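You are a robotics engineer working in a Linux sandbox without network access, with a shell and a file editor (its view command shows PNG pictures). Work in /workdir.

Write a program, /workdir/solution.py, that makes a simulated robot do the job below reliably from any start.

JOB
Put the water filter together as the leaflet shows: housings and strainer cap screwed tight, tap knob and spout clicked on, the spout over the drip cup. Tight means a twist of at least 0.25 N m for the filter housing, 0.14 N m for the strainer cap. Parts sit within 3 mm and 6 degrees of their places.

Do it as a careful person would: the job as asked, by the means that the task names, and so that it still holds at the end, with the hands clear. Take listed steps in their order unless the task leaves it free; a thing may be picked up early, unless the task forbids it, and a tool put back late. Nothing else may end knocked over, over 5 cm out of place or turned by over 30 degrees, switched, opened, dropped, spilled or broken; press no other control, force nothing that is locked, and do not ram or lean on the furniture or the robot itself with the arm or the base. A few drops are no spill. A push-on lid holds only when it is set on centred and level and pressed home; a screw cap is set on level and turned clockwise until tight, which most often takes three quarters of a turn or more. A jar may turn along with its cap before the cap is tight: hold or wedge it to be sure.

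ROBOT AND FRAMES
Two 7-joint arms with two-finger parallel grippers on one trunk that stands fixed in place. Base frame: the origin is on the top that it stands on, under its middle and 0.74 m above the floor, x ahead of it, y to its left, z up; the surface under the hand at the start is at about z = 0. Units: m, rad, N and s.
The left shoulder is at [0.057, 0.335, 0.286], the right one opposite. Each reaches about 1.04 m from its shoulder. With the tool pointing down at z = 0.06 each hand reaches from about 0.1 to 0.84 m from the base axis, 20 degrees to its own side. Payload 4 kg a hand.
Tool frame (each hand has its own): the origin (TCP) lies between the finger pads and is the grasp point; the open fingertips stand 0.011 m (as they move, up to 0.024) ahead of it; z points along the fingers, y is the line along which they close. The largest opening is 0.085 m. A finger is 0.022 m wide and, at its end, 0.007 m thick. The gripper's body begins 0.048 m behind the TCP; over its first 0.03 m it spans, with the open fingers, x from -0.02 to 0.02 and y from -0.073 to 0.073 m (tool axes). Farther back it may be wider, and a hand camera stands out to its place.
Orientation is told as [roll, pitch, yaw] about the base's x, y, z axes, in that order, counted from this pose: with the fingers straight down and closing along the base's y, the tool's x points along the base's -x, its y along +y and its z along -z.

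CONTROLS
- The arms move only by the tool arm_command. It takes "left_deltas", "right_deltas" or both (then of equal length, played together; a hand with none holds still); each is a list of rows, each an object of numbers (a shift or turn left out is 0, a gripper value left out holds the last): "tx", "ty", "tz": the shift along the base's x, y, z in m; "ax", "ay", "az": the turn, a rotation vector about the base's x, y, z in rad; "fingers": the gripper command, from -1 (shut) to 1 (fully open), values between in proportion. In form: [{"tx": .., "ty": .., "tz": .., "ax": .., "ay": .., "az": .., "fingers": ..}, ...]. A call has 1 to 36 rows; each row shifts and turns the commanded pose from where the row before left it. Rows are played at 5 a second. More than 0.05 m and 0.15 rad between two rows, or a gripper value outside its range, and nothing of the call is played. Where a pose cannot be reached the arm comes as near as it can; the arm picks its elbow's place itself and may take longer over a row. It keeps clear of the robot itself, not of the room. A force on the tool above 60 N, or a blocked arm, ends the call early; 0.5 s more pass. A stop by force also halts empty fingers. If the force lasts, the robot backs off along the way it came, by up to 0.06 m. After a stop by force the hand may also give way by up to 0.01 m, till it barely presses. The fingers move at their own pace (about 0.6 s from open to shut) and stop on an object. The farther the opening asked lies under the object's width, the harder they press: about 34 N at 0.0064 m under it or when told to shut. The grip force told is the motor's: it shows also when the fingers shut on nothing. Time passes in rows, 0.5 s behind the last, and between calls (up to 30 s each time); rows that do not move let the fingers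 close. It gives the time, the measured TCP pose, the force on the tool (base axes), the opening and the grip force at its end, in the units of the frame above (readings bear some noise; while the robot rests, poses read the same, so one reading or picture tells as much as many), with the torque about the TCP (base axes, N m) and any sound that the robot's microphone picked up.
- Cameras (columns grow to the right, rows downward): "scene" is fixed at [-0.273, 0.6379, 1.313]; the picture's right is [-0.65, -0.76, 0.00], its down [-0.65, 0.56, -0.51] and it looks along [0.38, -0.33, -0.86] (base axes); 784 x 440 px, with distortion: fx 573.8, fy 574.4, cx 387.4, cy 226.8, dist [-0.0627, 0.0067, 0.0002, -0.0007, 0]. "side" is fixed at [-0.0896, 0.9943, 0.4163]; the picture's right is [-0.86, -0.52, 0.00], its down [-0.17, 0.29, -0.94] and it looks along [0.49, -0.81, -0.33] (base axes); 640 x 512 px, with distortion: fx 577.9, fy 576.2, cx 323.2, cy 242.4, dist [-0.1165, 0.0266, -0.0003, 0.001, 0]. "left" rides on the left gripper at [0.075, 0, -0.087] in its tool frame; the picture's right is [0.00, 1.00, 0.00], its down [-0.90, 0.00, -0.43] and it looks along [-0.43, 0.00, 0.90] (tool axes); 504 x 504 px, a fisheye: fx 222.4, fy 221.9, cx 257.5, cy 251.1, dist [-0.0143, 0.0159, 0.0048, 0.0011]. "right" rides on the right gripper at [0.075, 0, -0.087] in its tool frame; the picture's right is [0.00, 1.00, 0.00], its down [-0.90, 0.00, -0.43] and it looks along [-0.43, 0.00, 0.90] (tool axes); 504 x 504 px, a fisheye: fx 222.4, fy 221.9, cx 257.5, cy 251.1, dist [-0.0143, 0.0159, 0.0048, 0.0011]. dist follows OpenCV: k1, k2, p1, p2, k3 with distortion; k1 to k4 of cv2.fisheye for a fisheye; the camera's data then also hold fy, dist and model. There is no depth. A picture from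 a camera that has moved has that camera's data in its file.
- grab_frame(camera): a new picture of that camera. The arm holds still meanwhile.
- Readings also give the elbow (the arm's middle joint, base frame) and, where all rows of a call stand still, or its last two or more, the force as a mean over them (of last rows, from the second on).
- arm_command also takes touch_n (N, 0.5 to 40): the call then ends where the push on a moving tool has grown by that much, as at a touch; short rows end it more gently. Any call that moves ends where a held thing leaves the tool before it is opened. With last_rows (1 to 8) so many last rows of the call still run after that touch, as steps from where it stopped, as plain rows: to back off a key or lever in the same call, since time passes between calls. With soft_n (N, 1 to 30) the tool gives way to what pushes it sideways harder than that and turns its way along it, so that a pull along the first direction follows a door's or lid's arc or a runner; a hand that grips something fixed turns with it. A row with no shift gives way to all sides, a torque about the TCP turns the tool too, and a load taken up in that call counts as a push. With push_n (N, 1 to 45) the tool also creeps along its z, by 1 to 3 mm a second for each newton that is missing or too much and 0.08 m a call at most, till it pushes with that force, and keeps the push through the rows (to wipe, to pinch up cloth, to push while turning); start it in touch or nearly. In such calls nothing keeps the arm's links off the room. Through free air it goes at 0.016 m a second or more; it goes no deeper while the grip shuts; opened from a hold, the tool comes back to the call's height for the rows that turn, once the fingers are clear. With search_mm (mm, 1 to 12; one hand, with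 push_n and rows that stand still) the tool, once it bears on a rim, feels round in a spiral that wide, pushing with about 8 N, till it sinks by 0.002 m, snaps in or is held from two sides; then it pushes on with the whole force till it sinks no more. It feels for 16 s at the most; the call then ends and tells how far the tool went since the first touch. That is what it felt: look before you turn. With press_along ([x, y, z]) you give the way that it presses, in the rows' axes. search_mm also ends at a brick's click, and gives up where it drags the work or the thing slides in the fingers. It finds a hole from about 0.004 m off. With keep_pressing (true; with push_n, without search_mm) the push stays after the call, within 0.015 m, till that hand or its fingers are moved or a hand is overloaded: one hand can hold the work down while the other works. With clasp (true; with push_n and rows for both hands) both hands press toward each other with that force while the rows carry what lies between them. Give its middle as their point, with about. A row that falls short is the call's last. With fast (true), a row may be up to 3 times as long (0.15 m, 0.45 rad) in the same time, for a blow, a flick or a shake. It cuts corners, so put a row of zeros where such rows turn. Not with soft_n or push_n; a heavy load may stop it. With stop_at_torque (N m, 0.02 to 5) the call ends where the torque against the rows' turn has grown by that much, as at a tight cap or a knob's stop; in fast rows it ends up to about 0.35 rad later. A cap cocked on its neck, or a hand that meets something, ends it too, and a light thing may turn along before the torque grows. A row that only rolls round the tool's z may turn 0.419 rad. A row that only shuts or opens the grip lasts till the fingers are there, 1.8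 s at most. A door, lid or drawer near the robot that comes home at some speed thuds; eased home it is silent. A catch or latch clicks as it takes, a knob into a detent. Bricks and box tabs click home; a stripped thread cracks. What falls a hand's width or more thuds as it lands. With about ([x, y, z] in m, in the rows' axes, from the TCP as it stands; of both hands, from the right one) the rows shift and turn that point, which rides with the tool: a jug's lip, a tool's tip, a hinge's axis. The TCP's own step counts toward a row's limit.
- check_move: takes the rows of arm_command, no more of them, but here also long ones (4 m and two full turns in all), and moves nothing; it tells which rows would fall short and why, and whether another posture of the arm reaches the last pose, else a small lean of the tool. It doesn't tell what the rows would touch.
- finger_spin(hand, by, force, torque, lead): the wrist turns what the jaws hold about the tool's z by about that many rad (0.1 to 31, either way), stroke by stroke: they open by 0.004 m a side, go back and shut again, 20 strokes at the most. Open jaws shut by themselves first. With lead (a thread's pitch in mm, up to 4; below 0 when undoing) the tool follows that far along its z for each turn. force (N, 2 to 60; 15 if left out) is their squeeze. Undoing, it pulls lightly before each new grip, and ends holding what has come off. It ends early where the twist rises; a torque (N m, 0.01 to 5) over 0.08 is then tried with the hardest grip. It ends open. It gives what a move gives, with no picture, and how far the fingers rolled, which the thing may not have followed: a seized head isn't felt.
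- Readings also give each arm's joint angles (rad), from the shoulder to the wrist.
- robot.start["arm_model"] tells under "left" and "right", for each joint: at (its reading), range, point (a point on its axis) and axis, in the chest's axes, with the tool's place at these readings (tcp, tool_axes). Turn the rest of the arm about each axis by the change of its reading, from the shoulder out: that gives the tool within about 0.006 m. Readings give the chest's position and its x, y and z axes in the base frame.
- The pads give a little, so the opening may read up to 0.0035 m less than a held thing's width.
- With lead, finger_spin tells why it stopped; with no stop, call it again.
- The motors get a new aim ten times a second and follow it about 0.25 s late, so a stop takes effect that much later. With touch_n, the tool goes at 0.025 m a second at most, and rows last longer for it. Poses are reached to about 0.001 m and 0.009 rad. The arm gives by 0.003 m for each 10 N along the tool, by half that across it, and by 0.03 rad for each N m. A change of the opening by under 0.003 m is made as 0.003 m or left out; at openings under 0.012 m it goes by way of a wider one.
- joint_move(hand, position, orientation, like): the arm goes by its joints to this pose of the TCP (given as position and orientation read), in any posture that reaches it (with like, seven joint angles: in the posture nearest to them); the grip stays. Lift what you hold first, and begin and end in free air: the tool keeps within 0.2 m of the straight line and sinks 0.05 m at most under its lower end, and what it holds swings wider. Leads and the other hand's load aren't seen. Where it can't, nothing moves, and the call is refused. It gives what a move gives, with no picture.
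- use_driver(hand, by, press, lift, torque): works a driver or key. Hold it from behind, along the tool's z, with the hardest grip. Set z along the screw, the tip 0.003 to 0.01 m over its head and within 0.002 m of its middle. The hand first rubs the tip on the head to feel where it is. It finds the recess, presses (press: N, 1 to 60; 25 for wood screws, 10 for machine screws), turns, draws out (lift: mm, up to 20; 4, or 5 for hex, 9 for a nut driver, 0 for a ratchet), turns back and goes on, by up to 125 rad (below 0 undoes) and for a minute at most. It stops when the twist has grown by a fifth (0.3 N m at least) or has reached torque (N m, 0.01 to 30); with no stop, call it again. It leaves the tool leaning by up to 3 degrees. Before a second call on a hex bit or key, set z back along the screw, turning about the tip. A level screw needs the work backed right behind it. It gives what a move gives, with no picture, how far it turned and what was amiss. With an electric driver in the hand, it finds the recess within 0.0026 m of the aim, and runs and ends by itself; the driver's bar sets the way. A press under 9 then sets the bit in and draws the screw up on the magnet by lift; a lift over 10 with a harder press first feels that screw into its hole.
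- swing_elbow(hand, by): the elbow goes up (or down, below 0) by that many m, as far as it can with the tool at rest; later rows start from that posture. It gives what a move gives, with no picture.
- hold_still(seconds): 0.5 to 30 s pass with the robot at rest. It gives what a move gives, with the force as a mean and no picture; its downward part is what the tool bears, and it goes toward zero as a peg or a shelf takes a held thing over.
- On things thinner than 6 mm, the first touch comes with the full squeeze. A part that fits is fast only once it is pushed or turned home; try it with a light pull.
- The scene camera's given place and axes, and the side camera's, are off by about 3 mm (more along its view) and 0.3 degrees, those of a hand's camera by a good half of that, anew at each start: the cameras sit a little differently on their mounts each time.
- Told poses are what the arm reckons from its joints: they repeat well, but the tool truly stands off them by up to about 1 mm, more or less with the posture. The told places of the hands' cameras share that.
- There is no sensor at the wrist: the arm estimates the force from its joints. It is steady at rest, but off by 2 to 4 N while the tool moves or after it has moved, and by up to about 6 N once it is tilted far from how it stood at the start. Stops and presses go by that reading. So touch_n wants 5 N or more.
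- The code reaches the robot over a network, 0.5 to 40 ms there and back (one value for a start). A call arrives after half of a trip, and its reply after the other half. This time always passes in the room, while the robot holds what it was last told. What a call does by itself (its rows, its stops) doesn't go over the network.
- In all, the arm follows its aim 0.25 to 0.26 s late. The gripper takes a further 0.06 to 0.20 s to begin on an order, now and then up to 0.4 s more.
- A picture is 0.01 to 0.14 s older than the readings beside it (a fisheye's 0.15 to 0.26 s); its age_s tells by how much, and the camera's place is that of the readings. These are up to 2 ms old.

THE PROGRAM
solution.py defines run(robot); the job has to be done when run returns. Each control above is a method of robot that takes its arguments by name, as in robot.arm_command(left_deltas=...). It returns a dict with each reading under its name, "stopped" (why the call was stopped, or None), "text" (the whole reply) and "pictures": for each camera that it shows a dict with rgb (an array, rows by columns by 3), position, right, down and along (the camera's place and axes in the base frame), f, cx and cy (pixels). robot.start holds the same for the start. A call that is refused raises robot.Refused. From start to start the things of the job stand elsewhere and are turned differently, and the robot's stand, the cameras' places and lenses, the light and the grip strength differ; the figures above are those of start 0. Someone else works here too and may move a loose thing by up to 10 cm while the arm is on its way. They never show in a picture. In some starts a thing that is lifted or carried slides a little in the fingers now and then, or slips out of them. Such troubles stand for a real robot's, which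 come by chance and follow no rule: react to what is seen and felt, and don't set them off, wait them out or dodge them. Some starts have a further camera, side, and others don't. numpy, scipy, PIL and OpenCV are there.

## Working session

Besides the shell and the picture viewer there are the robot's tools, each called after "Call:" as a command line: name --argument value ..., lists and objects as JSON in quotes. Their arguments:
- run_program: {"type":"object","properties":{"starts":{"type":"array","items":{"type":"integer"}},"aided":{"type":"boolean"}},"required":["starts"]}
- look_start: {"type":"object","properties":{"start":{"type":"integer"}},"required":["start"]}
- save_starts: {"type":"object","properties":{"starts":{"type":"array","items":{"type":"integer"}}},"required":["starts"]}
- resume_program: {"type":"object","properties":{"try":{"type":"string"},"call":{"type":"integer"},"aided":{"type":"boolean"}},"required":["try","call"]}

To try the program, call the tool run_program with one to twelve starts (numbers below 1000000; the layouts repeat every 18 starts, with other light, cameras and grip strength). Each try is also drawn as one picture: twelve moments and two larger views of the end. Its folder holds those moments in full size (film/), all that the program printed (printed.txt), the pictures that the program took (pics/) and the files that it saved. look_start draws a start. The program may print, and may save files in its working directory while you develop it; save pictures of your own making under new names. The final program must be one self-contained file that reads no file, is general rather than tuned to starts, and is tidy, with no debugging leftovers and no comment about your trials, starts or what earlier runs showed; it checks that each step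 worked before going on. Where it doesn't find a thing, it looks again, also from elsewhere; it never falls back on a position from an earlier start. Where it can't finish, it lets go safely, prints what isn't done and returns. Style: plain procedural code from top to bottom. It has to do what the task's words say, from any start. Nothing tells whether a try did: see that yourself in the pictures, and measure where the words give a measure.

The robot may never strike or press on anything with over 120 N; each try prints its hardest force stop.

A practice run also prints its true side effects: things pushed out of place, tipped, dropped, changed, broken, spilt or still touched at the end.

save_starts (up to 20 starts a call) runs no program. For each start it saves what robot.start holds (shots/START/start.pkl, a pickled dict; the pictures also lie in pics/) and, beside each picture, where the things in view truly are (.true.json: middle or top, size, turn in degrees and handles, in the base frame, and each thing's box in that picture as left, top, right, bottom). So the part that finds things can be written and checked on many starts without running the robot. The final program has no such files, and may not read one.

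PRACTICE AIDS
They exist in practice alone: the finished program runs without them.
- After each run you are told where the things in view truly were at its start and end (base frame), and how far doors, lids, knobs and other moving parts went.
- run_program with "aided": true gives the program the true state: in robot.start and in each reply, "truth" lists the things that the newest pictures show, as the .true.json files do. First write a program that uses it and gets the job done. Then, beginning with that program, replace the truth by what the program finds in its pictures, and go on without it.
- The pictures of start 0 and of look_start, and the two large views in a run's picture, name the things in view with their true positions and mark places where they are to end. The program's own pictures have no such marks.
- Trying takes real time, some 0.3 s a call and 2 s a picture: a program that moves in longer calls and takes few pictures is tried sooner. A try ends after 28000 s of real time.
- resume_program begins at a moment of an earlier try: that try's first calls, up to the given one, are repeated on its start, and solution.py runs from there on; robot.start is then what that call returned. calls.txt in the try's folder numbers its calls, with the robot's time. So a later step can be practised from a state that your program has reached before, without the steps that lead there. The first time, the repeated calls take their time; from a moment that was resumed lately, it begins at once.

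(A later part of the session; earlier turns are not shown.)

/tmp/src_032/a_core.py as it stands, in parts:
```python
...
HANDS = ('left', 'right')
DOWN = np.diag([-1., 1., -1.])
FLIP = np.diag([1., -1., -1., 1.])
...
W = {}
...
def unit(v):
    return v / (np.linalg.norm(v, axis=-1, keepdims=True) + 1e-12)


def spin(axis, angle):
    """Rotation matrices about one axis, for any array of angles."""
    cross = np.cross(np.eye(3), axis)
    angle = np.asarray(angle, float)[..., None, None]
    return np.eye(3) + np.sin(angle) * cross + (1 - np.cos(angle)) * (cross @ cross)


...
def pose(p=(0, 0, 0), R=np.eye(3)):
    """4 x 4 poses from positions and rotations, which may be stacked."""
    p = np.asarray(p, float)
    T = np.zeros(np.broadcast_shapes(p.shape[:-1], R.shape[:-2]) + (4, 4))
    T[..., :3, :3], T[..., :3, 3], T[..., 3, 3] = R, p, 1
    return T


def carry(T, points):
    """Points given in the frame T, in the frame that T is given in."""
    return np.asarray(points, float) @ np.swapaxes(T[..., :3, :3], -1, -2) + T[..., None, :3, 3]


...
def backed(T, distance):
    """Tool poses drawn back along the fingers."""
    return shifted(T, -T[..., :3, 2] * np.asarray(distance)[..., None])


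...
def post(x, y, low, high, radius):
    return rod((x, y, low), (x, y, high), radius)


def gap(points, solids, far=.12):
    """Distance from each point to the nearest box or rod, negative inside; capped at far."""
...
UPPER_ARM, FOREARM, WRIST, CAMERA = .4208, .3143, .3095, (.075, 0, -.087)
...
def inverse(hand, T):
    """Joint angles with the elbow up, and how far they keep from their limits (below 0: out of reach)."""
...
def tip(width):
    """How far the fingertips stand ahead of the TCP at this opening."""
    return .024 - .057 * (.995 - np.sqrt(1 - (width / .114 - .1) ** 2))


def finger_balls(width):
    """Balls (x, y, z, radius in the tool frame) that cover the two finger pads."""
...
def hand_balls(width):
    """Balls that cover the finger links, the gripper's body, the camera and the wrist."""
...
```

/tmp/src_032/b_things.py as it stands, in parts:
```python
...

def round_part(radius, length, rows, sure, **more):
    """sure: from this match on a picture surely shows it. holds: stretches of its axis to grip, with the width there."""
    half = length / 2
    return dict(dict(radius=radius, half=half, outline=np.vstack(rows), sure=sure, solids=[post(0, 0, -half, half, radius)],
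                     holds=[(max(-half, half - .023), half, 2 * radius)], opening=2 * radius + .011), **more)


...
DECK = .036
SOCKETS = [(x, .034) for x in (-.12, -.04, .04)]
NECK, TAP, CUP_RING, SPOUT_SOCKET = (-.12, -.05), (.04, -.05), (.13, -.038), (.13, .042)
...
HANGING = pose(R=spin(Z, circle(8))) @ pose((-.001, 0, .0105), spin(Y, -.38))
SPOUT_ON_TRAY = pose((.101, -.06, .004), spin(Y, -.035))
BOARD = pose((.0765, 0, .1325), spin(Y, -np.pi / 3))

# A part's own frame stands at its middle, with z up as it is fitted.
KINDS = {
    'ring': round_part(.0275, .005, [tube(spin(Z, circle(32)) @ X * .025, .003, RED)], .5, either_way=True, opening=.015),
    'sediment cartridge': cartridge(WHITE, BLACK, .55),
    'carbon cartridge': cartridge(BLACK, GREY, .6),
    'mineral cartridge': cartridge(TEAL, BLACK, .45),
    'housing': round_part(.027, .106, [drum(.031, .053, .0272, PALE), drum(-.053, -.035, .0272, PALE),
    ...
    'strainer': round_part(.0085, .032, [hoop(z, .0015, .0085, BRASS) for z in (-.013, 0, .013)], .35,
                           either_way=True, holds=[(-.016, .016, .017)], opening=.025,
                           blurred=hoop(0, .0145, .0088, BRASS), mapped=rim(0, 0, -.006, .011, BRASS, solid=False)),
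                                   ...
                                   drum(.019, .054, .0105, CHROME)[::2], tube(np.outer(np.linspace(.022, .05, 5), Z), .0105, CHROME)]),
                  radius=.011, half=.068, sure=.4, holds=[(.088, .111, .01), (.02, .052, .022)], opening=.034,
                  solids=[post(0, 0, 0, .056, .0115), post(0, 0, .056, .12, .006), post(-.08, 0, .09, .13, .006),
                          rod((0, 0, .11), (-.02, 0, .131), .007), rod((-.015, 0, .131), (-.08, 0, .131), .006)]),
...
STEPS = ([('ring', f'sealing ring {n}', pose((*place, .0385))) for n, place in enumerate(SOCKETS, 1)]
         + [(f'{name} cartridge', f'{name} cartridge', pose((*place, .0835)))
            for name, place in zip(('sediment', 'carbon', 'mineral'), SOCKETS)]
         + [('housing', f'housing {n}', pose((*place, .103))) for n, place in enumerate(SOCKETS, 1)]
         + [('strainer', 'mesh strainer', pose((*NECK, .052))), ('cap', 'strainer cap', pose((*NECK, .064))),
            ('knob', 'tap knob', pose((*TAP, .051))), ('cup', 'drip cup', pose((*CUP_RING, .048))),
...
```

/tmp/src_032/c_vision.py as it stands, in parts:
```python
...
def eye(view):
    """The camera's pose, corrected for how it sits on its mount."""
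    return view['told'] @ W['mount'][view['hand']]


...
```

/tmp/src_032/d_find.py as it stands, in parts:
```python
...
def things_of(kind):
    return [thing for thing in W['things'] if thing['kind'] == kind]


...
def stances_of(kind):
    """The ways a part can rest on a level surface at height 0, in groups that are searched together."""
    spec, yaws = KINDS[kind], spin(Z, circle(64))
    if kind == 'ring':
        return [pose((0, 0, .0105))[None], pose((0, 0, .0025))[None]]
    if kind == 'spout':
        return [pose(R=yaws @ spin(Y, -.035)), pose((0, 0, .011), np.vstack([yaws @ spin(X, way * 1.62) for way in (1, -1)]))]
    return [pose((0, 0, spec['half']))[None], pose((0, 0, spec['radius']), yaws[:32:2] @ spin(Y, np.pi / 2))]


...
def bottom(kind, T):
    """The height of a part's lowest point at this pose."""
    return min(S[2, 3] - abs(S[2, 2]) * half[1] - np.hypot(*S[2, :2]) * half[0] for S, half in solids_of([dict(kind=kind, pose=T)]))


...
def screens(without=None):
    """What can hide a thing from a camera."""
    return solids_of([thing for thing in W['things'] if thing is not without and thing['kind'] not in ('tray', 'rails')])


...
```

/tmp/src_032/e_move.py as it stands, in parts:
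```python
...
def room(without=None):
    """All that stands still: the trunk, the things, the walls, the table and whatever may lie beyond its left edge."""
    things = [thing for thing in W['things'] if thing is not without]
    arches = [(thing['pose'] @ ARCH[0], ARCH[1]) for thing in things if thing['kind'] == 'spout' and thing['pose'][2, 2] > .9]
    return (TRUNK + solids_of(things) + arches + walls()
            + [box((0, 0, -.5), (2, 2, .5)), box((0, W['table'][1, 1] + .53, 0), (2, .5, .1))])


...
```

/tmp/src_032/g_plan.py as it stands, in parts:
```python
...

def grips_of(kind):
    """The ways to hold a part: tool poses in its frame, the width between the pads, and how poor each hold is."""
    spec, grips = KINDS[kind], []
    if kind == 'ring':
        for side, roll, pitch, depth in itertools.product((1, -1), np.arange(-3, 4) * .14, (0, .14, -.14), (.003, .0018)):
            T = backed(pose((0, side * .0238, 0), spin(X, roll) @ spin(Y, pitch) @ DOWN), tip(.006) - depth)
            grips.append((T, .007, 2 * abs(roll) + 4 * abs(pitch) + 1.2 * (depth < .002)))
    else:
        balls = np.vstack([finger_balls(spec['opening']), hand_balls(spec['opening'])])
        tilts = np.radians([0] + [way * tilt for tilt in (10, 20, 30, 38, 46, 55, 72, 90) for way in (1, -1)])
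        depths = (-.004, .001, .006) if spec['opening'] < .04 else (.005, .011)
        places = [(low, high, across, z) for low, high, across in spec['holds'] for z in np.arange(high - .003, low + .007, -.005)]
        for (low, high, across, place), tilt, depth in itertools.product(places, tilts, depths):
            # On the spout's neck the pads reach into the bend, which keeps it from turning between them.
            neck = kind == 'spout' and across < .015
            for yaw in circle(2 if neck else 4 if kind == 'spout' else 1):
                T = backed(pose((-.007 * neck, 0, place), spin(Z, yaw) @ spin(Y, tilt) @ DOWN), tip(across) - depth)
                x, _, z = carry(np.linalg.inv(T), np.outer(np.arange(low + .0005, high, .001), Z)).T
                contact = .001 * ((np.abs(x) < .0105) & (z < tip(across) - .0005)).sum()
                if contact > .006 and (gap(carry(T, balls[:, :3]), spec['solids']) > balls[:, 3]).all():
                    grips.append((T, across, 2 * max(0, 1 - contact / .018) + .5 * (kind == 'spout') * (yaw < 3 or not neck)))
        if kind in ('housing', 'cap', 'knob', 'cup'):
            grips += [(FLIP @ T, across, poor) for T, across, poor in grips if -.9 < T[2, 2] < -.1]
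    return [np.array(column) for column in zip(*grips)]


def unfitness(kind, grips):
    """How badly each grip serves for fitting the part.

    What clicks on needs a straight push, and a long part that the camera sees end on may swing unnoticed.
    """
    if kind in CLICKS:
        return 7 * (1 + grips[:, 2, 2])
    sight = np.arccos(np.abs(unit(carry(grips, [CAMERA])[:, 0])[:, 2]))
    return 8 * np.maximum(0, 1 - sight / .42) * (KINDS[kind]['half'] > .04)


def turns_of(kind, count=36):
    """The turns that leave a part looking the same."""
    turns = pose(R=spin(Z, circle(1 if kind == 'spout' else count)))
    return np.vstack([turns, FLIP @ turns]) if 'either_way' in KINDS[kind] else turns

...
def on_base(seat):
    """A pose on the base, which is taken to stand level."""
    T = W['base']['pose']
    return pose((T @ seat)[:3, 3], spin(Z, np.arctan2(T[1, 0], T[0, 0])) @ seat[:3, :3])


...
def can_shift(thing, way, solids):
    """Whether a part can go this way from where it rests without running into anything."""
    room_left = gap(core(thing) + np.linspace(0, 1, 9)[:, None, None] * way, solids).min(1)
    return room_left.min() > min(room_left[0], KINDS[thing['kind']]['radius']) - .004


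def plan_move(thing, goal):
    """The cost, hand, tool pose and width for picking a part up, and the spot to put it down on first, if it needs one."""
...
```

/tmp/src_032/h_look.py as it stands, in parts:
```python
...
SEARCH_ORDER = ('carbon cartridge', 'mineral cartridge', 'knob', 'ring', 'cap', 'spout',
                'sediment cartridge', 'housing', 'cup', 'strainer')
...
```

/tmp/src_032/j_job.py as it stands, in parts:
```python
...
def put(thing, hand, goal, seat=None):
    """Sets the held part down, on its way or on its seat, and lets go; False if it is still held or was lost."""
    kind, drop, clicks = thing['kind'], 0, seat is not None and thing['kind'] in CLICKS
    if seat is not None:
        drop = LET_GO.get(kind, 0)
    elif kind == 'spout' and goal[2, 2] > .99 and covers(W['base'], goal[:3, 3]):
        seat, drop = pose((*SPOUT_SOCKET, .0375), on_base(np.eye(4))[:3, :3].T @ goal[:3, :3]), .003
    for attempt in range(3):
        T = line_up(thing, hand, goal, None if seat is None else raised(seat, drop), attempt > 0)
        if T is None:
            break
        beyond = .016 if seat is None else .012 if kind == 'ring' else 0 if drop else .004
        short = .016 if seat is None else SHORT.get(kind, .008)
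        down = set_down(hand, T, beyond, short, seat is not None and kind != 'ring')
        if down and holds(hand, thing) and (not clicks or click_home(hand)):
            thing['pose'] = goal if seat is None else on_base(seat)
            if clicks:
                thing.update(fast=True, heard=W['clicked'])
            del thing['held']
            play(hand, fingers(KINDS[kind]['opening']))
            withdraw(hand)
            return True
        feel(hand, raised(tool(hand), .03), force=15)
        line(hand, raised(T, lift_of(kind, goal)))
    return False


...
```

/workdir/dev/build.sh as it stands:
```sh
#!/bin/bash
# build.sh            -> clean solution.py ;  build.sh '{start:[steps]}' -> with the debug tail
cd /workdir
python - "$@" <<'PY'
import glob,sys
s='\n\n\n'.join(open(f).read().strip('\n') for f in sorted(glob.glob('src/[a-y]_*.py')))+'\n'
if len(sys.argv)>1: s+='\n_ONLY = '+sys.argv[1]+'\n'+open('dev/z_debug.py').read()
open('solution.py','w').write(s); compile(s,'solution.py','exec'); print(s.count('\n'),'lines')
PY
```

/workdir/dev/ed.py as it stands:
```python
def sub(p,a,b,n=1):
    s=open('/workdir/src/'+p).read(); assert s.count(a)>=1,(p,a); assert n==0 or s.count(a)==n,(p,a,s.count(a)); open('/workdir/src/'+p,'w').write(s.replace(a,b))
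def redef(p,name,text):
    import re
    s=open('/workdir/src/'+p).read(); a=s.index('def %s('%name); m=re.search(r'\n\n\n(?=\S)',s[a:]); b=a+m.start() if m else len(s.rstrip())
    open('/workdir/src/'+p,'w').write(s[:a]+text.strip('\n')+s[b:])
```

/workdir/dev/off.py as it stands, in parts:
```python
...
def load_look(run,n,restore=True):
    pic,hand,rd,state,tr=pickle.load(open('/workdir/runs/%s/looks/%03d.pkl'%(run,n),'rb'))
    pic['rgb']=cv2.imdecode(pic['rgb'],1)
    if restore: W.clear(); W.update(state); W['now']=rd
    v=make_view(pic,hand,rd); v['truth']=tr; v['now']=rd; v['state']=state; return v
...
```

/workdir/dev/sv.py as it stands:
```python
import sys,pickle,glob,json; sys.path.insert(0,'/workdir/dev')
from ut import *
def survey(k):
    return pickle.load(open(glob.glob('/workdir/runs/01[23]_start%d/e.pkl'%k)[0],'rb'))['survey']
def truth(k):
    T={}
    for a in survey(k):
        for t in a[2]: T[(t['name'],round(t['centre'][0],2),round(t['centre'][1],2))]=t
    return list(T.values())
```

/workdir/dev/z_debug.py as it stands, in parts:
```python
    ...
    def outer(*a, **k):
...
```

```bash
cd /workdir && python - <<'E'
exec(open('/workdir/dev/ed.py').read())
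sub('b_things.py','''    """sure: from this match on a picture surely shows it. holds: stretches of its axis to grip, with the width there."""
    half = length / 2
    return dict(dict(radius=radius, half=half, outline=np.vstack(rows), sure=sure, solids=[post(0, 0, -half, half, radius)],
                     holds=[(max(-half, half - .023), half, 2 * radius)], opening=2 * radius + .011), **more)
''','''    """sure: from this match on a picture surely shows it. holds: where it may be gripped."""
    half = length / 2
    return dict(dict(radius=radius, half=half, outline=np.vstack(rows), sure=sure, solids=[post(0, 0, -half, half, radius)],
                     holds=[hold(max(-half, half - .023), half, 2 * radius)], opening=2 * radius + .011), **more)
''')
sub('b_things.py','''def round_part(''','''def hold(low, high, across, yaws=(0,), frame=np.eye(4)):
    """A stretch of the frame's z axis to grip, the width there, and the frame turned to each way the pads may face."""
    return low, high, across, frame @ pose(R=spin(Z, np.radians(yaws)))


def round_part(''')
sub('b_things.py','holds=[(-.016, .016, .017)]','holds=[hold(-.016, .016, .017)]')
sub('b_things.py','''                  radius=.011, half=.068, sure=.4, holds=[(.088, .111, .01), (.02, .052, .022)], opening=.034,
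''','''                  radius=.011, half=.068, sure=.4, opening=.034,
                  holds=[hold(.088, .111, .01, (0, 180), pose(-.007 * X)), hold(.02, .052, .022, (0, 90, 180, 270)),
                         hold(.066, .104, .01, (90, 270)), hold(.027, .068, .01, (90, 270), pose(.131 * Z, spin(Y, -np.pi / 2)))],
''')
sub('b_things.py','''SPOUT_ON_TRAY = pose((.101, -.06, .004), spin(Y, -.035))
''','''SPOUT_ON_TRAY = pose((.101, -.06, .004), spin(Y, -.035))
# Until it is clicked on, the spout leans toward its outlet in its socket.
LOOSE = pose(.001 * X, spin(Y, -.08))
''')
redef('g_plan.py','grips_of','''
def grips_of(kind):
    """The ways to hold a part: tool poses in its frame, the width between the pads, and how poor each hold is."""
    spec, grips = KINDS[kind], []
    if kind == 'ring':
        for side, roll, pitch, depth in itertools.product((1, -1), np.arange(-3, 4) * .14, (0, .14, -.14), (.003, .0018)):
            T = backed(pose((0, side * .0238, 0), spin(X, roll) @ spin(Y, pitch) @ DOWN), tip(.006) - depth)
            grips.append((T, .007, 2 * abs(roll) + 4 * abs(pitch) + 1.2 * (depth < .002)))
    else:
        balls = np.vstack([finger_balls(spec['opening']), hand_balls(spec['opening'])])
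        tilts = np.radians([0] + [way * tilt for tilt in (10, 20, 30, 38, 46, 55, 72, 90) for way in (1, -1)])
        depths = (-.004, .001, .003, .006) if spec['opening'] < .04 else (.005, .011)
        for (low, high, across, frames), tilt, depth in itertools.product(spec['holds'], tilts, depths):
            for place in np.arange(high - .003, low + .007, -.005):
                grip = backed(pose(place * Z, spin(Y, tilt) @ DOWN), tip(across) - depth)
                x, _, z = carry(np.linalg.inv(grip), np.outer(np.arange(low + .0005, high, .001), Z)).T
                contact = .001 * ((np.abs(x) < .0105) * np.clip((tip(across) - z) / .002, 0, 1)).sum()
                grips += [(T, across, 2 * max(0, 1 - contact / .018)) for T in frames @ grip
                          if contact > .006 and (gap(carry(T, balls[:, :3]), spec['solids']) > balls[:, 3]).all()]
        if kind in ('housing', 'cap', 'knob', 'cup'):
            grips += [(FLIP @ T, across, poor) for T, across, poor in grips if -.9 < T[2, 2] < -.1]
    return [np.array(column) for column in zip(*grips)]
''')
redef('g_plan.py','unfitness','''
def unfitness(kind, grips):
    """How badly each grip serves for fitting the part.

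    What clicks on needs a straight push, and the spout only points the right way if the pads lie flat on its bend.
    A long part that the camera sees end on may swing unnoticed.
    """
    if kind == 'spout':
        on_bend = (np.abs(grips[:, 1, 1]) > .9) & (grips[:, 2, 3] > .08)
        return 7 * (1 + grips[:, 2, 2]) + .5 * (grips[:, 0, 0] < 0) + 12 * ~on_bend
    if kind == 'knob':
        return 7 * (1 + grips[:, 2, 2])
    sight = np.arccos(np.abs(unit(carry(grips, [CAMERA])[:, 0])[:, 2]))
    return 8 * np.maximum(0, 1 - sight / .42) * (KINDS[kind]['half'] > .04)
''')
sub('j_job.py',"""            thing['pose'] = goal if seat is None else on_base(seat)
            if clicks:
                thing.update(fast=True, heard=W['clicked'])
""","""            thing['pose'] = goal if seat is None else on_base(seat)
            if clicks:
                thing.update(fast=True, heard=W['clicked'])
            elif kind == 'spout' and drop:
                thing['pose'] = thing['pose'] @ LOOSE
""")
E
cat > dev/t78.py <<'E'
__name__='x'; exec(open('/workdir/dev/off.py').read())
KINDS['ghost'] = dict(solids=[*[post(*s, DECK, .147, .027) for s in SOCKETS], post(*NECK, DECK, .073, .018), post(*TAP, DECK, .061, .016), post(*CUP_RING, DECK, .06, .024)])
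print({k:len(grips_of(k)[0]) for k in ('spout','strainer','cap','housing')})
def show(p): return None if p is None else (round(p[0],2),p[1],np.round(p[2][:3,3]*1000),'tilt %.0f'%np.degrees(np.arccos(-p[2][2,2])),p[3],None if p[4] is None else (np.round(p[4][:3,3]*1000),round(p[4][2,2],1)))
for a in sys.argv[1:]:
    run,n=a.split(':'); v=load_look(run,int(n)); sp=things_of('spout')
    if not sp: print(a,'none'); continue
    sp=sp[0]; W['failed']=[]
    for mode in ('bare base, all parts','ghost, no parts'):
        keep=W['things']
        W['things']=[t for t in keep if (t['kind']!='ghost' if mode[0]=='b' else t['kind'] not in SEARCH_ORDER or t is sp)]
        t0=time.time(); p=plan_move(sp,on_base(STEPS[13][2]))
        print(a,mode,'can',can_shift(sp,.12*Z,screens(sp)),'bottom %.1f'%(1000*bottom('spout',sp['pose'])),show(p),'%.1fs'%(time.time()-t0))
        W['things']=keep
E
python dev/t78.py 033_start54:79 033_start55:64 033_start56:66 033_start58:70 033_start59:71 033_start57:30 033_start53:30
```

```text
{'spout': 1668, 'strainer': 260, 'cap': 162, 'housing': 162}
033_start54:79 bare base, all parts can True bottom 4.0 (np.float64(4.89), 'left', array([ 322., -159.,   38.]), 'tilt 19', np.float64(0.01), (array([200.,   5.,  14.]), np.float64(-0.0))) 3.7s
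033_start54:79 ghost, no parts can True bottom 4.0 (np.float64(4.85), 'left', array([ 327., -157.,   38.]), 'tilt 19', np.float64(0.01), (array([200.,   5.,  14.]), np.float64(-0.0))) 4.0s
033_start55:64 bare base, all parts can True bottom 0.7 (np.float64(3.35), 'left', array([ 449., -354.,   32.]), 'tilt 39', np.float64(0.022), (array([389., -64.,  38.]), np.float64(1.0))) 2.7s
033_start55:64 ghost, no parts can True bottom 0.7 (np.float64(3.46), 'left', array([ 449., -354.,   32.]), 'tilt 39', np.float64(0.022), (array([389., -64.,  38.]), np.float64(1.0))) 2.2s
033_start56:66 bare base, all parts can True bottom -0.8 None 0.5s
033_start56:66 ghost, no parts can True bottom -0.8 None 0.5s
033_start58:70 bare base, all parts can True bottom 33.5 (np.float64(4.29), 'left', array([ 309., -262.,   64.]), 'tilt 38', np.float64(0.022), (array([ 333., -301.,   37.]), np.float64(1.0))) 2.4s
033_start58:70 ghost, no parts can True bottom 33.5 (np.float64(5.21), 'left', array([ 220., -244.,   63.]), 'tilt 3', np.float64(0.01), (array([500., 275.,  14.]), np.float64(-0.0))) 3.9s
033_start59:71 bare base, all parts can True bottom -4.1 None 2.8s
033_start59:71 ghost, no parts can True bottom -4.1 (np.float64(10.73), 'right', array([ 284., -354.,   28.]), 'tilt 43', np.float64(0.01), (array([ 145., -129.,   14.]), np.float64(-0.0))) 2.9s
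033_start57:30 none
033_start53:30 none
```

```bash
cd /workdir && python - <<'E'
__name__='x'; import sys; exec(open('/workdir/dev/off.py').read())
KINDS['ghost']=dict(solids=[])
np.set_printoptions(precision=2,suppress=True)
v=load_look('033_start56',66); sp=things_of('spout')[0]; print(sp['pose'], sp.get('askew'), [t for t in v['truth'] if t['name']=='spout'])
g,w,p=grips_of('spout'); T=sp['pose']@g
ok=T[:,2,2]<-.5; print(ok.sum())
pads=finger_balls(.034); hb=hand_balls(.034)
for hand in HANDS:
    q,sl=inverse(hand,T[ok]); 
    c1=(gap(carry(T[ok],pads[:,:3]),room(sp))-pads[:,3]).min(1); c2=(gap(carry(T[ok],hb[:,:3]),room(sp))-hb[:,3]).min(1)
    print(hand,(sl>.04).sum(),(c1>.0015).sum(),(c2>.004).sum(),((sl>.04)&(c1>.0015)&(c2>.004)).sum())
print(T[ok][::10,:3,2])
E
```

```text
[[ 0.79 -0.3  -0.54  0.35]
 [-0.61 -0.41 -0.67 -0.27]
 [-0.02  0.86 -0.51  0.07]
 [ 0.    0.    0.    1.  ]] True [{'name': 'spout', 'centre': [0.283, -0.296, 0.036], 'size': [0.022, 0.097, 0.136], 'yaw': 53.0, 'tilt': 121, 'foot_top_z': [-0.009, 0.081]}]
296
left 101 72 148 0
right 0 72 148 0
[[ 0.45  0.6  -0.66]
 [ 0.45  0.6  -0.66]
 [ 0.45  0.6  -0.66]
 [ 0.3   0.41 -0.86]
 [ 0.3   0.41 -0.86]
 [ 0.3   0.41 -0.86]
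 [ 0.45  0.6  -0.66]
 [ 0.45  0.6  -0.66]
 [ 0.45  0.6  -0.66]
 [ 0.45  0.6  -0.66]
 [ 0.3   0.41 -0.86]
 [ 0.3   0.41 -0.86]
 [ 0.3   0.41 -0.86]
 [ 0.8  -0.23 -0.55]
 [ 0.8  -0.23 -0.55]
 [ 0.8  -0.23 -0.55]
 [ 0.76 -0.13 -0.64]
 [ 0.76 -0.13 -0.64]
 [ 0.76 -0.13 -0.64]
 [ 0.76 -0.13 -0.64]
 [ 0.7  -0.01 -0.72]
 [ 0.7  -0.01 -0.72]
 [ 0.7  -0.01 -0.72]
 [ 0.53  0.2  -0.83]
 [ 0.53  0.2  -0.83]
 [ 0.53  0.2  -0.83]
 [ 0.3   0.41 -0.86]
 [ 0.3   0.41 -0.86]
 [ 0.3   0.41 -0.86]
 [ 0.3   0.41 -0.86]]
```

```bash
cd /workdir && python - <<'E'
exec(open('/workdir/dev/ed.py').read())
sub('b_things.py','''                  holds=[hold(.088, .111, .01, (0, 180), pose(-.007 * X)), hold(.02, .052, .022, (0, 90, 180, 270)),
                         hold(.066, .104, .01, (90, 270)), hold(.027, .068, .01, (90, 270), pose(.131 * Z, spin(Y, -np.pi / 2)))],
''','''                  holds=[hold(.088, .111, .01, (0, 180), pose(-.007 * X)), hold(.02, .052, .022, range(0, 360, 30)),
                         hold(.07, .1, .01, (60, 90, 120, 240, 270, 300)),
                         hold(.03, .062, .01, (60, 90, 120, 240, 270, 300), pose(.131 * Z, spin(Y, -np.pi / 2)))],
''')
sub('g_plan.py','''        tilts = np.radians([0] + [way * tilt for tilt in (10, 20, 30, 38, 46, 55, 72, 90) for way in (1, -1)])
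        depths = (-.004, .001, .003, .006) if spec['opening'] < .04 else (.005, .011)
''','''        tilts = (10, 20, 30, 38, 46, 55, 72, 90) + (108, 126) * (kind == 'spout')
        tilts = np.radians([0, *tilts, *np.negative(tilts)])
        depths = (-.004, .0015, .006) if spec['opening'] < .04 else (.005, .011)
''')
sub('d_find.py','''pose((0, 0, .011), np.vstack([yaws @ spin(X, way * 1.62) for way in (1, -1)]))]''','''pose(.015 * Z, np.vstack([yaws @ spin(X, way * 1.645) for way in (1, -1)]))]''')
E
python dev/t78.py 033_start54:79 033_start55:64 033_start56:66 033_start58:70 033_start59:71 | sed 's/np.float64//g; s/array//g'; cat dev/t76.py | head -30; ls runs | cut -c1-3 | uniq -c | tail -12; grep -l "FORCED DROP.* spout" runs/*/log.txt | wc -l
```

```text
{'spout': 3494, 'strainer': 186, 'cap': 162, 'housing': 162}
033_start54:79 bare base, all parts can True bottom 4.0 ((3.01), 'left', ([ 267., -141.,   49.]), 'tilt 34', (0.01), (([400., -59.,  38.]), (1.0))) 4.2s
033_start54:79 ghost, no parts can True bottom 4.0 ((3.25), 'left', ([ 267., -141.,   49.]), 'tilt 34', (0.01), (([400., -59.,  38.]), (1.0))) 3.4s
033_start55:64 bare base, all parts can True bottom 0.7 ((3.34), 'left', ([ 449., -354.,   31.]), 'tilt 39', (0.022), (([389., -64.,  38.]), (1.0))) 4.4s
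033_start55:64 ghost, no parts can True bottom 0.7 ((3.56), 'left', ([ 448., -354.,   33.]), 'tilt 48', (0.022), (([389., -64.,  38.]), (1.0))) 3.4s
033_start56:66 bare base, all parts can True bottom -0.8 ((5.0), 'right', ([ 335., -294.,   73.]), 'tilt 6', (0.022), (([155., 106.,  20.]), (-0.1))) 5.6s
033_start56:66 ghost, no parts can True bottom -0.8 ((7.64), 'right', ([ 343., -301.,   76.]), 'tilt 31', (0.022), (([ 145., -106.,   20.]), (-0.1))) 5.4s
033_start58:70 bare base, all parts can True bottom 33.5 ((4.3), 'left', ([ 309., -263.,   64.]), 'tilt 38', (0.022), (([ 333., -301.,   37.]), (1.0))) 4.0s
033_start58:70 ghost, no parts can True bottom 33.5 ((4.37), 'left', ([ 212., -255.,   64.]), 'tilt 3', (0.01), (([590., 225.,  20.]), (-0.1))) 6.3s
033_start59:71 bare base, all parts can True bottom -4.1 None 4.7s
033_start59:71 ghost, no parts can True bottom -4.1 ((6.08), 'left', ([ 284., -351.,   29.]), 'tilt 19', (0.01), (([85., -9., 20.]), (-0.1))) 5.2s
# spout in the recorded surveys: true match, and the best false match when the true place is blocked
__name__='x'; exec(open('/workdir/dev/off.py').read())
np.set_printoptions(precision=1,suppress=True,linewidth=200)
LOOKOUTS[1]=[]; wrap=lambda a:(a+180)%360-180
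for k in [int(a) for a in sys.argv[1:]] or range(18):
    setup(k); V=views_of(k); it=iter(V); W.update(things=[],gone=[],hand='left',table=None)
    width=lambda h:0; travel=lambda h,T:True; look=lambda h:next(it)
    t0=time.time(); survey(); t=[x for x in truth(k) if x['name']=='spout'][0]; s='#%d %.0fs missing %s'%(k,time.time()-t0,[kd for kd in SEARCH_ORDER if missing(kd)])
    for th in things_of('spout'):
        T=th['pose']; s+=' err %s yaw %.1f m%.2f'%((carry(T,[(-.0385,0,.0686)])[0]-t['centre'])*1000,wrap(np.degrees(np.arctan2(T[1,0],T[0,0]))-90-t['yaw']),th['match'])
        forget([p for p in loose_parts() if p['kind'] in SEARCH_ORDER[6:]])
        f=find_parts('spout',make_scan(V,W['table'][0]+.025,W['table'][1]-.025),1,.3)
        s+=' false '+' '.join('%s m%.2f'%(x['pose'][:3,3]*1000,x['match']) for x in f)
    print(s,flush=True)
     12 022
     12 023
     12 024
     12 025
     12 026
     12 027
     12 028
     12 029
      1 030
      2 031
     12 032
      8 033
20
```

```bash
cd /workdir && dev/build.sh "{'limit':700,'steps':[13],'drop':{'spout':1},'seed':3}"
```

```text
2120 lines
```

Call:
run_program --starts '[52,53,54,55,56,57,58,59]' --aided true

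```text
start 52: the program ran to its end; ended at 692 s after 332 calls; force stops 0; side effects: none; picture: runs/034_start52/film.png
truly, at the start (base frame, m): water filter base middle [0.296, -0.166, 0.029], turned -84.0 degrees; sealing ring middle [0.2, 0.21, 0.015], turned -90.0 degrees; sediment cartridge middle [0.292, 0.135, 0.052], turned -90.0 degrees; sealing ring middle [0.2, 0.122, 0.015], turned -90.0 degrees; carbon cartridge middle [0.186, -0.671, 0.048], turned 164.0 degrees; sealing ring middle [0.194, -0.43, 0.015], turned -96.0 degrees; mineral cartridge middle [0.069, 0.212, 0.048], turned 90.0 degrees; mesh strainer middle [0.172, -0.103, 0.016], turned -5.0 degrees; drip cup middle [0.356, -0.67, 0.012], turned -171.0 degrees; filter housing middle [0.42, 0.312, 0.027], turned 159.0 degrees; filter housing middle [0.379, 0.191, 0.031], turned -86.0 degrees; filter housing middle [0.501, -0.497, 0.027], turned 67.0 degrees; strainer cap middle [0.555, 0.184, 0.015], turned 100.0 degrees; spout middle [0.334, -0.56, 0.071], turned -96.0 degrees; tap knob middle [0.262, -0.49, 0.015], turned 177.0 degrees; water filter leaflet middle [0.551, -0.134, 0.133], turned -89.0 degrees
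truly, at the end (base frame, m): water filter base middle [0.297, -0.166, 0.029], turned -84.0 degrees; sealing ring middle [0.2, 0.21, 0.015], turned -90.0 degrees; sediment cartridge middle [0.292, 0.135, 0.052], turned -90.0 degrees; sealing ring middle [0.2, 0.122, 0.015], turned -90.0 degrees; carbon cartridge middle [0.186, -0.671, 0.048], turned 164.0 degrees; sealing ring middle [0.194, -0.43, 0.015], turned -96.0 degrees; mineral cartridge middle [0.069, 0.212, 0.048], turned 90.0 degrees; mesh strainer middle [0.172, -0.103, 0.016], turned -5.0 degrees; drip cup middle [0.356, -0.67, 0.012], turned -171.0 degrees; filter housing middle [0.42, 0.312, 0.027], turned 159.0 degrees; filter housing middle [0.379, 0.191, 0.031], turned -86.0 degrees; filter housing middle [0.501, -0.497, 0.027], turned 67.0 degrees; strainer cap middle [0.555, 0.184, 0.015], turned 100.0 degrees; spout middle [0.316, -0.295, 0.104], turned -83.0 degrees; tap knob middle [0.262, -0.49, 0.015], turned 177.0 degrees
The water filter is put together.
sim 692 s, cpu 80 s, 205 MB, 332 calls

start 53: the program ran to its end; ended at 700 s after 312 calls; force stops 0; side effects: none; picture: runs/034_start53/film.png
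truly, at the start (base frame, m): water filter base middle [0.254, -0.192, 0.029], turned 100.0 degrees; sealing ring middle [0.2, 0.21, 0.015], turned -90.0 degrees; sediment cartridge middle [0.305, 0.105, 0.052], turned 75.0 degrees; sealing ring middle [0.2, 0.122, 0.015], turned -90.0 degrees; carbon cartridge middle [0.05, -0.603, 0.048], turned -119.0 degrees; sealing ring middle [0.2, -0.465, 0.015], turned -90.0 degrees; mineral cartridge middle [0.068, 0.048, 0.048], turned -93.0 degrees; mesh strainer middle [0.059, -0.129, 0.016], turned 74.0 degrees; drip cup middle [0.1, -0.431, 0.012], turned -22.0 degrees; filter housing middle [0.489, 0.161, 0.027], turned -125.0 degrees; filter housing middle [0.374, 0.064, 0.031], turned 179.0 degrees; filter housing middle [0.547, -0.534, 0.027], turned 95.0 degrees; strainer cap middle [0.307, 0.331, 0.015], turned -50.0 degrees; spout middle [0.353, -0.58, 0.071], turned -90.0 degrees; tap knob middle [0.261, -0.551, 0.015], turned -4.0 degrees; water filter leaflet middle [0.542, -0.19, 0.133], turned -90.0 degrees
truly, at the end (base frame, m): water filter base middle [0.254, -0.192, 0.029], turned 100.0 degrees; sealing ring middle [0.2, 0.21, 0.015], turned -90.0 degrees; sediment cartridge middle [0.305, 0.105, 0.052], turned 75.0 degrees; sealing ring middle [0.2, 0.122, 0.015], turned -90.0 degrees; carbon cartridge middle [0.05, -0.603, 0.048], turned -119.0 degrees; sealing ring middle [0.2, -0.465, 0.015], turned -90.0 degrees; mineral cartridge middle [0.068, 0.048, 0.048], turned -93.0 degrees; mesh strainer middle [0.059, -0.129, 0.016], turned 74.0 degrees; drip cup middle [0.1, -0.431, 0.012], turned -22.0 degrees; filter housing middle [0.484, 0.177, 0.027], turned 150.0 degrees; filter housing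 middle [0.374, 0.06, 0.031], turned -90.0 degrees; filter housing middle [0.547, -0.534, 0.027], turned 95.0 degrees; strainer cap middle [0.307, 0.331, 0.015], turned -50.0 degrees; spout middle [0.432, 0.341, 0.01], turned -45.0 degrees; tap knob middle [0.261, -0.551, 0.015], turned -4.0 degrees
debug time limit
sim 700 s, cpu 95 s, 204 MB, 313 calls

start 54: the program ran to its end; ended at 499 s after 236 calls; force stops 0; side effects: none; picture: runs/034_start54/film.png
truly, at the start (base frame, m): water filter base middle [0.334, 0.061, 0.029], turned -79.0 degrees; sealing ring middle [0.25, 0.46, 0.015], turned -90.0 degrees; sediment cartridge middle [0.382, 0.346, 0.052], turned -55.0 degrees; sealing ring middle [0.25, 0.372, 0.015], turned -90.0 degrees; carbon cartridge middle [0.413, -0.25, 0.052], turned 2.0 degrees; sealing ring middle [0.228, -0.208, 0.015], turned -85.0 degrees; mineral cartridge middle [0.4, 0.455, 0.052], turned -56.0 degrees; mesh strainer middle [0.392, 0.525, 0.016], turned -93.0 degrees; drip cup middle [0.55, -0.222, 0.012], turned 90.0 degrees; filter housing middle [0.586, 0.382, 0.027], turned -34.0 degrees; filter housing middle [0.138, 0.477, 0.027], turned -111.0 degrees; filter housing middle [0.383, -0.453, 0.027], turned -33.0 degrees; strainer cap middle [0.179, 0.16, 0.015], turned 72.0 degrees; spout middle [0.389, -0.31, 0.071], turned -85.0 degrees; tap knob middle [0.366, -0.262, 0.015], turned 9.0 degrees; water filter leaflet middle [0.603, 0.064, 0.133], turned -89.0 degrees
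truly, at the end (base frame, m): water filter base middle [0.334, 0.061, 0.029], turned -79.0 degrees; sealing ring middle [0.25, 0.46, 0.015], turned -90.0 degrees; sediment cartridge middle [0.382, 0.346, 0.052], turned -55.0 degrees; sealing ring middle [0.25, 0.372, 0.015], turned -90.0 degrees; carbon cartridge middle [0.413, -0.251, 0.052], turned 2.0 degrees; sealing ring middle [0.228, -0.208, 0.015], turned -85.0 degrees; mineral cartridge middle [0.4, 0.455, 0.052], turned -56.0 degrees; mesh strainer middle [0.392, 0.525, 0.016], turned -93.0 degrees; drip cup middle [0.55, -0.222, 0.012], turned 90.0 degrees; filter housing middle [0.586, 0.382, 0.027], turned -34.0 degrees; filter housing middle [0.138, 0.477, 0.027], turned -111.0 degrees; filter housing middle [0.383, -0.453, 0.027], turned -33.0 degrees; strainer cap middle [0.179, 0.16, 0.015], turned 72.0 degrees; spout middle [0.363, -0.066, 0.104], turned -79.0 degrees; tap knob middle [0.366, -0.262, 0.015], turned 9.0 degrees
The water filter is put together.
sim 499 s, cpu 58 s, 205 MB, 236 calls

start 55: the program ran to its end; ended at 411 s after 197 calls; force stops 0; side effects: none; picture: runs/034_start55/film.png
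truly, at the start (base frame, m): water filter base middle [0.35, 0.067, 0.029], turned -92.0 degrees; sealing ring middle [0.248, 0.452, 0.015], turned -93.0 degrees; sediment cartridge middle [0.312, 0.388, 0.052], turned 48.0 degrees; sealing ring middle [0.243, 0.364, 0.015], turned -93.0 degrees; carbon cartridge middle [0.285, -0.382, 0.052], turned 104.0 degrees; sealing ring middle [0.256, -0.239, 0.015], turned -89.0 degrees; mineral cartridge middle [0.19, 0.547, 0.048], turned 38.0 degrees; mesh strainer middle [0.173, 0.455, 0.008], turned -114.0 degrees; drip cup middle [0.176, -0.005, 0.012], turned -17.0 degrees; filter housing middle [0.295, 0.579, 0.027], turned 141.0 degrees; filter housing middle [0.58, 0.353, 0.027], turned 75.0 degrees; filter housing middle [0.153, -0.177, 0.027], turned -89.0 degrees; strainer cap middle [0.176, 0.138, 0.015], turned -67.0 degrees; spout middle [0.411, -0.351, 0.071], turned -89.0 degrees; tap knob middle [0.328, -0.282, 0.015], turned 17.0 degrees; water filter leaflet middle [0.592, 0.06, 0.133], turned -90.0 degrees
truly, at the end (base frame, m): water filter base middle [0.35, 0.067, 0.029], turned -92.0 degrees; sealing ring middle [0.248, 0.452, 0.015], turned -93.0 degrees; sediment cartridge middle [0.312, 0.388, 0.052], turned 48.0 degrees; sealing ring middle [0.243, 0.364, 0.015], turned -93.0 degrees; carbon cartridge middle [0.285, -0.383, 0.052], turned 104.0 degrees; sealing ring middle [0.256, -0.239, 0.015], turned -89.0 degrees; mineral cartridge middle [0.19, 0.547, 0.048], turned 38.0 degrees; mesh strainer middle [0.173, 0.455, 0.008], turned -114.0 degrees; drip cup middle [0.176, -0.005, 0.012], turned -17.0 degrees; filter housing middle [0.295, 0.579, 0.027], turned 141.0 degrees; filter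 housing middle [0.58, 0.353, 0.027], turned 75.0 degrees; filter housing middle [0.153, -0.177, 0.027], turned -89.0 degrees; strainer cap middle [0.176, 0.138, 0.015], turned -67.0 degrees; spout middle [0.35, -0.063, 0.104], turned -92.0 degrees; tap knob middle [0.328, -0.283, 0.015], turned 16.0 degrees
The water filter is put together.
sim 411 s, cpu 45 s, 170 MB, 197 calls

start 56: the program ran to its end; ended at 502 s after 238 calls; force stops 0; side effects: none; picture: runs/034_start56/film.png
truly, at the start (base frame, m): water filter base middle [0.342, -0.14, 0.029], turned -90.0 degrees; sealing ring middle [0.25, 0.26, 0.015], turned -90.0 degrees; sediment cartridge middle [0.359, 0.172, 0.052], turned 175.0 degrees; sealing ring middle [0.25, 0.172, 0.015], turned -90.0 degrees; carbon cartridge middle [0.261, -0.502, 0.052], turned 32.0 degrees; sealing ring middle [0.25, -0.415, 0.015], turned -90.0 degrees; mineral cartridge middle [0.314, 0.349, 0.048], turned 74.0 degrees; mesh strainer middle [0.326, 0.118, 0.02], turned 24.0 degrees; drip cup middle [0.159, -0.601, 0.012], turned -8.0 degrees; filter housing middle [0.533, 0.216, 0.027], turned -101.0 degrees; filter housing middle [0.199, -0.027, 0.027], turned -103.0 degrees; filter housing middle [0.174, -0.223, 0.027], turned 111.0 degrees; strainer cap middle [0.581, 0.334, 0.015], turned 52.0 degrees; spout middle [0.403, -0.53, 0.071], turned -90.0 degrees; tap knob middle [0.333, -0.411, 0.015], turned -100.0 degrees; water filter leaflet middle [0.604, -0.091, 0.133], turned -91.0 degrees
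truly, at the end (base frame, m): water filter base middle [0.342, -0.14, 0.029], turned -90.0 degrees; sealing ring middle [0.25, 0.26, 0.015], turned -90.0 degrees; sediment cartridge middle [0.359, 0.172, 0.052], turned 175.0 degrees; sealing ring middle [0.25, 0.172, 0.015], turned -90.0 degrees; carbon cartridge middle [0.261, -0.502, 0.052], turned 32.0 degrees; sealing ring middle [0.25, -0.415, 0.015], turned -89.0 degrees; mineral cartridge middle [0.314, 0.349, 0.048], turned 74.0 degrees; mesh strainer middle [0.326, 0.118, 0.02], turned 24.0 degrees; drip cup middle [0.159, -0.601, 0.012], turned -8.0 degrees; filter housing middle [0.533, 0.216, 0.027], turned -101.0 degrees; filter housing middle [0.199, -0.027, 0.027], turned -103.0 degrees; filter housing middle [0.15, -0.229, 0.027], turned -161.0 degrees; strainer cap middle [0.581, 0.334, 0.015], turned 52.0 degrees; spout middle [0.347, -0.269, 0.104], turned -92.0 degrees; tap knob middle [0.333, -0.411, 0.015], turned -100.0 degrees
The water filter is put together.
sim 502 s, cpu 55 s, 176 MB, 238 calls

start 57: the program ran to its end; ended at 397 s after 185 calls; force stops 0; side effects: none; picture: runs/034_start57/film.png
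truly, at the start (base frame, m): water filter base middle [0.343, -0.148, 0.029], turned -87.0 degrees; sealing ring middle [0.242, 0.25, 0.015], turned -88.0 degrees; sediment cartridge middle [0.343, 0.197, 0.052], turned -175.0 degrees; sealing ring middle [0.245, 0.162, 0.015], turned -88.0 degrees; carbon cartridge middle [0.202, -0.227, 0.048], turned -155.0 degrees; sealing ring middle [0.25, -0.415, 0.015], turned -90.0 degrees; mineral cartridge middle [0.174, -0.12, 0.048], turned -4.0 degrees; mesh strainer middle [0.454, 0.096, 0.02], turned -42.0 degrees; drip cup middle [0.299, -0.541, 0.016], turned -115.0 degrees; filter housing middle [0.211, 0.367, 0.027], turned -34.0 degrees; filter housing middle [0.384, 0.37, 0.027], turned -1.0 degrees; filter housing middle [0.31, -0.665, 0.027], turned -14.0 degrees; strainer cap middle [0.406, 0.257, 0.019], turned -25.0 degrees; spout middle [0.403, -0.53, 0.071], turned -90.0 degrees; tap knob middle [0.371, -0.467, 0.015], turned 4.0 degrees; water filter leaflet middle [0.603, -0.087, 0.133], turned -89.0 degrees
truly, at the end (base frame, m): water filter base middle [0.343, -0.148, 0.029], turned -87.0 degrees; sealing ring middle [0.242, 0.25, 0.015], turned -88.0 degrees; sediment cartridge middle [0.343, 0.197, 0.052], turned -175.0 degrees; sealing ring middle [0.245, 0.162, 0.015], turned -88.0 degrees; carbon cartridge middle [0.202, -0.227, 0.048], turned -155.0 degrees; sealing ring middle [0.25, -0.415, 0.015], turned -90.0 degrees; mineral cartridge middle [0.174, -0.12, 0.048], turned -4.0 degrees; mesh strainer middle [0.454, 0.096, 0.02], turned -42.0 degrees; drip cup middle [0.299, -0.541, 0.016], turned -115.0 degrees; filter housing middle [0.211, 0.367, 0.027], turned -34.0 degrees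; filter housing middle [0.384, 0.37, 0.027], turned -1.0 degrees; filter housing middle [0.31, -0.665, 0.027], turned -14.0 degrees; strainer cap middle [0.406, 0.257, 0.019], turned -25.0 degrees; spout middle [0.354, -0.272, 0.104], turned -97.0 degrees; tap knob middle [0.371, -0.467, 0.015], turned 4.0 degrees
The water filter is put together.
sim 397 s, cpu 44 s, 177 MB, 185 calls

start 58: the program ran to its end; ended at 703 s after 295 calls; force stops 0; side effects: none; picture: runs/034_start58/film.png
truly, at the start (base frame, m): water filter base middle [0.287, -0.172, 0.029], turned -88.0 degrees; sealing ring middle [0.193, 0.249, 0.015], turned -91.0 degrees; sediment cartridge middle [0.284, 0.172, 0.052], turned -91.0 degrees; sealing ring middle [0.191, 0.161, 0.015], turned -91.0 degrees; carbon cartridge middle [0.213, -0.635, 0.052], turned 150.0 degrees; sealing ring middle [0.175, -0.502, 0.015], turned -87.0 degrees; mineral cartridge middle [0.108, -0.032, 0.048], turned 41.0 degrees; mesh strainer middle [0.521, 0.227, 0.016], turned 33.0 degrees; drip cup middle [0.557, -0.558, 0.012], turned 136.0 degrees; filter housing middle [0.282, 0.347, 0.027], turned 170.0 degrees; filter housing middle [0.323, 0.256, 0.031], turned 153.0 degrees; filter housing middle [0.357, -0.541, 0.031], turned -171.0 degrees; strainer cap middle [0.162, -0.123, 0.015], turned 49.0 degrees; spout middle [0.334, -0.608, 0.071], turned -87.0 degrees; tap knob middle [0.263, -0.508, 0.015], turned -161.0 degrees; water filter leaflet middle [0.516, -0.204, 0.133], turned -89.0 degrees
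truly, at the end (base frame, m): water filter base middle [0.287, -0.172, 0.029], turned -88.0 degrees; sealing ring middle [0.193, 0.249, 0.015], turned -91.0 degrees; sediment cartridge middle [0.284, 0.172, 0.052], turned -91.0 degrees; sealing ring middle [0.191, 0.161, 0.015], turned -91.0 degrees; carbon cartridge middle [0.213, -0.635, 0.052], turned 150.0 degrees; sealing ring middle [0.175, -0.502, 0.015], turned -87.0 degrees; mineral cartridge middle [0.108, -0.032, 0.048], turned 41.0 degrees; mesh strainer middle [0.521, 0.227, 0.016], turned 33.0 degrees; drip cup middle [0.557, -0.558, 0.012], turned 136.0 degrees; filter housing middle [0.282, 0.347, 0.027], turned 170.0 degrees; filter housing middle [0.323, 0.256, 0.031], turned 153.0 degrees; filter housing middle [0.357, -0.541, 0.031], turned -171.0 degrees; strainer cap middle [0.162, -0.123, 0.015], turned 49.0 degrees; spout middle [0.26, -0.325, 0.045], turned 69.0 degrees; tap knob middle [0.263, -0.508, 0.015], turned -161.0 degrees; water filter leaflet middle [0.516, -0.204, 0.133], turned -89.0 degrees
debug time limit
sim 703 s, cpu 133 s, 221 MB, 296 calls

start 59: the program ran to its end; ended at 690 s after 311 calls; force stops 0; side effects: none; picture: runs/034_start59/film.png
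truly, at the start (base frame, m): water filter base middle [0.342, -0.14, 0.029], turned -90.0 degrees; sealing ring middle [0.25, 0.26, 0.015], turned -90.0 degrees; sediment cartridge middle [0.354, 0.216, 0.052], turned 34.0 degrees; sealing ring middle [0.25, 0.172, 0.015], turned -90.0 degrees; carbon cartridge middle [0.187, -0.337, 0.048], turned -14.0 degrees; sealing ring middle [0.258, -0.449, 0.015], turned -91.0 degrees; mineral cartridge middle [0.087, 0.029, 0.048], turned 20.0 degrees; mesh strainer middle [0.552, 0.222, 0.016], turned 22.0 degrees; drip cup middle [0.166, -0.228, 0.012], turned -89.0 degrees; filter housing middle [0.156, -0.06, 0.027], turned 177.0 degrees; filter housing middle [0.406, 0.225, 0.031], turned -143.0 degrees; filter housing middle [0.438, -0.48, 0.031], turned -177.0 degrees; strainer cap middle [0.451, 0.131, 0.019], turned 32.0 degrees; spout middle [0.409, -0.567, 0.071], turned -91.0 degrees; tap knob middle [0.361, -0.505, 0.015], turned -114.0 degrees; water filter leaflet middle [0.595, -0.13, 0.133], turned -91.0 degrees
truly, at the end (base frame, m): water filter base middle [0.342, -0.14, 0.029], turned -90.0 degrees; sealing ring middle [0.25, 0.26, 0.015], turned -90.0 degrees; sediment cartridge middle [0.354, 0.216, 0.052], turned 34.0 degrees; sealing ring middle [0.25, 0.172, 0.015], turned -90.0 degrees; carbon cartridge middle [0.187, -0.337, 0.048], turned -14.0 degrees; sealing ring middle [0.258, -0.449, 0.015], turned -91.0 degrees; mineral cartridge middle [0.087, 0.029, 0.048], turned 20.0 degrees; mesh strainer middle [0.552, 0.222, 0.016], turned 22.0 degrees; drip cup middle [0.166, -0.228, 0.012], turned -89.0 degrees; filter housing middle [0.156, -0.06, 0.027], turned 177.0 degrees; filter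 housing middle [0.406, 0.225, 0.031], turned -143.0 degrees; filter housing middle [0.438, -0.48, 0.031], turned -177.0 degrees; strainer cap middle [0.451, 0.131, 0.019], turned 32.0 degrees; spout middle [0.468, -0.183, 0.016], turned -15.0 degrees; tap knob middle [0.361, -0.505, 0.015], turned -114.0 degrees
Not fitted: spout
sim 690 s, cpu 90 s, 205 MB, 311 calls
```

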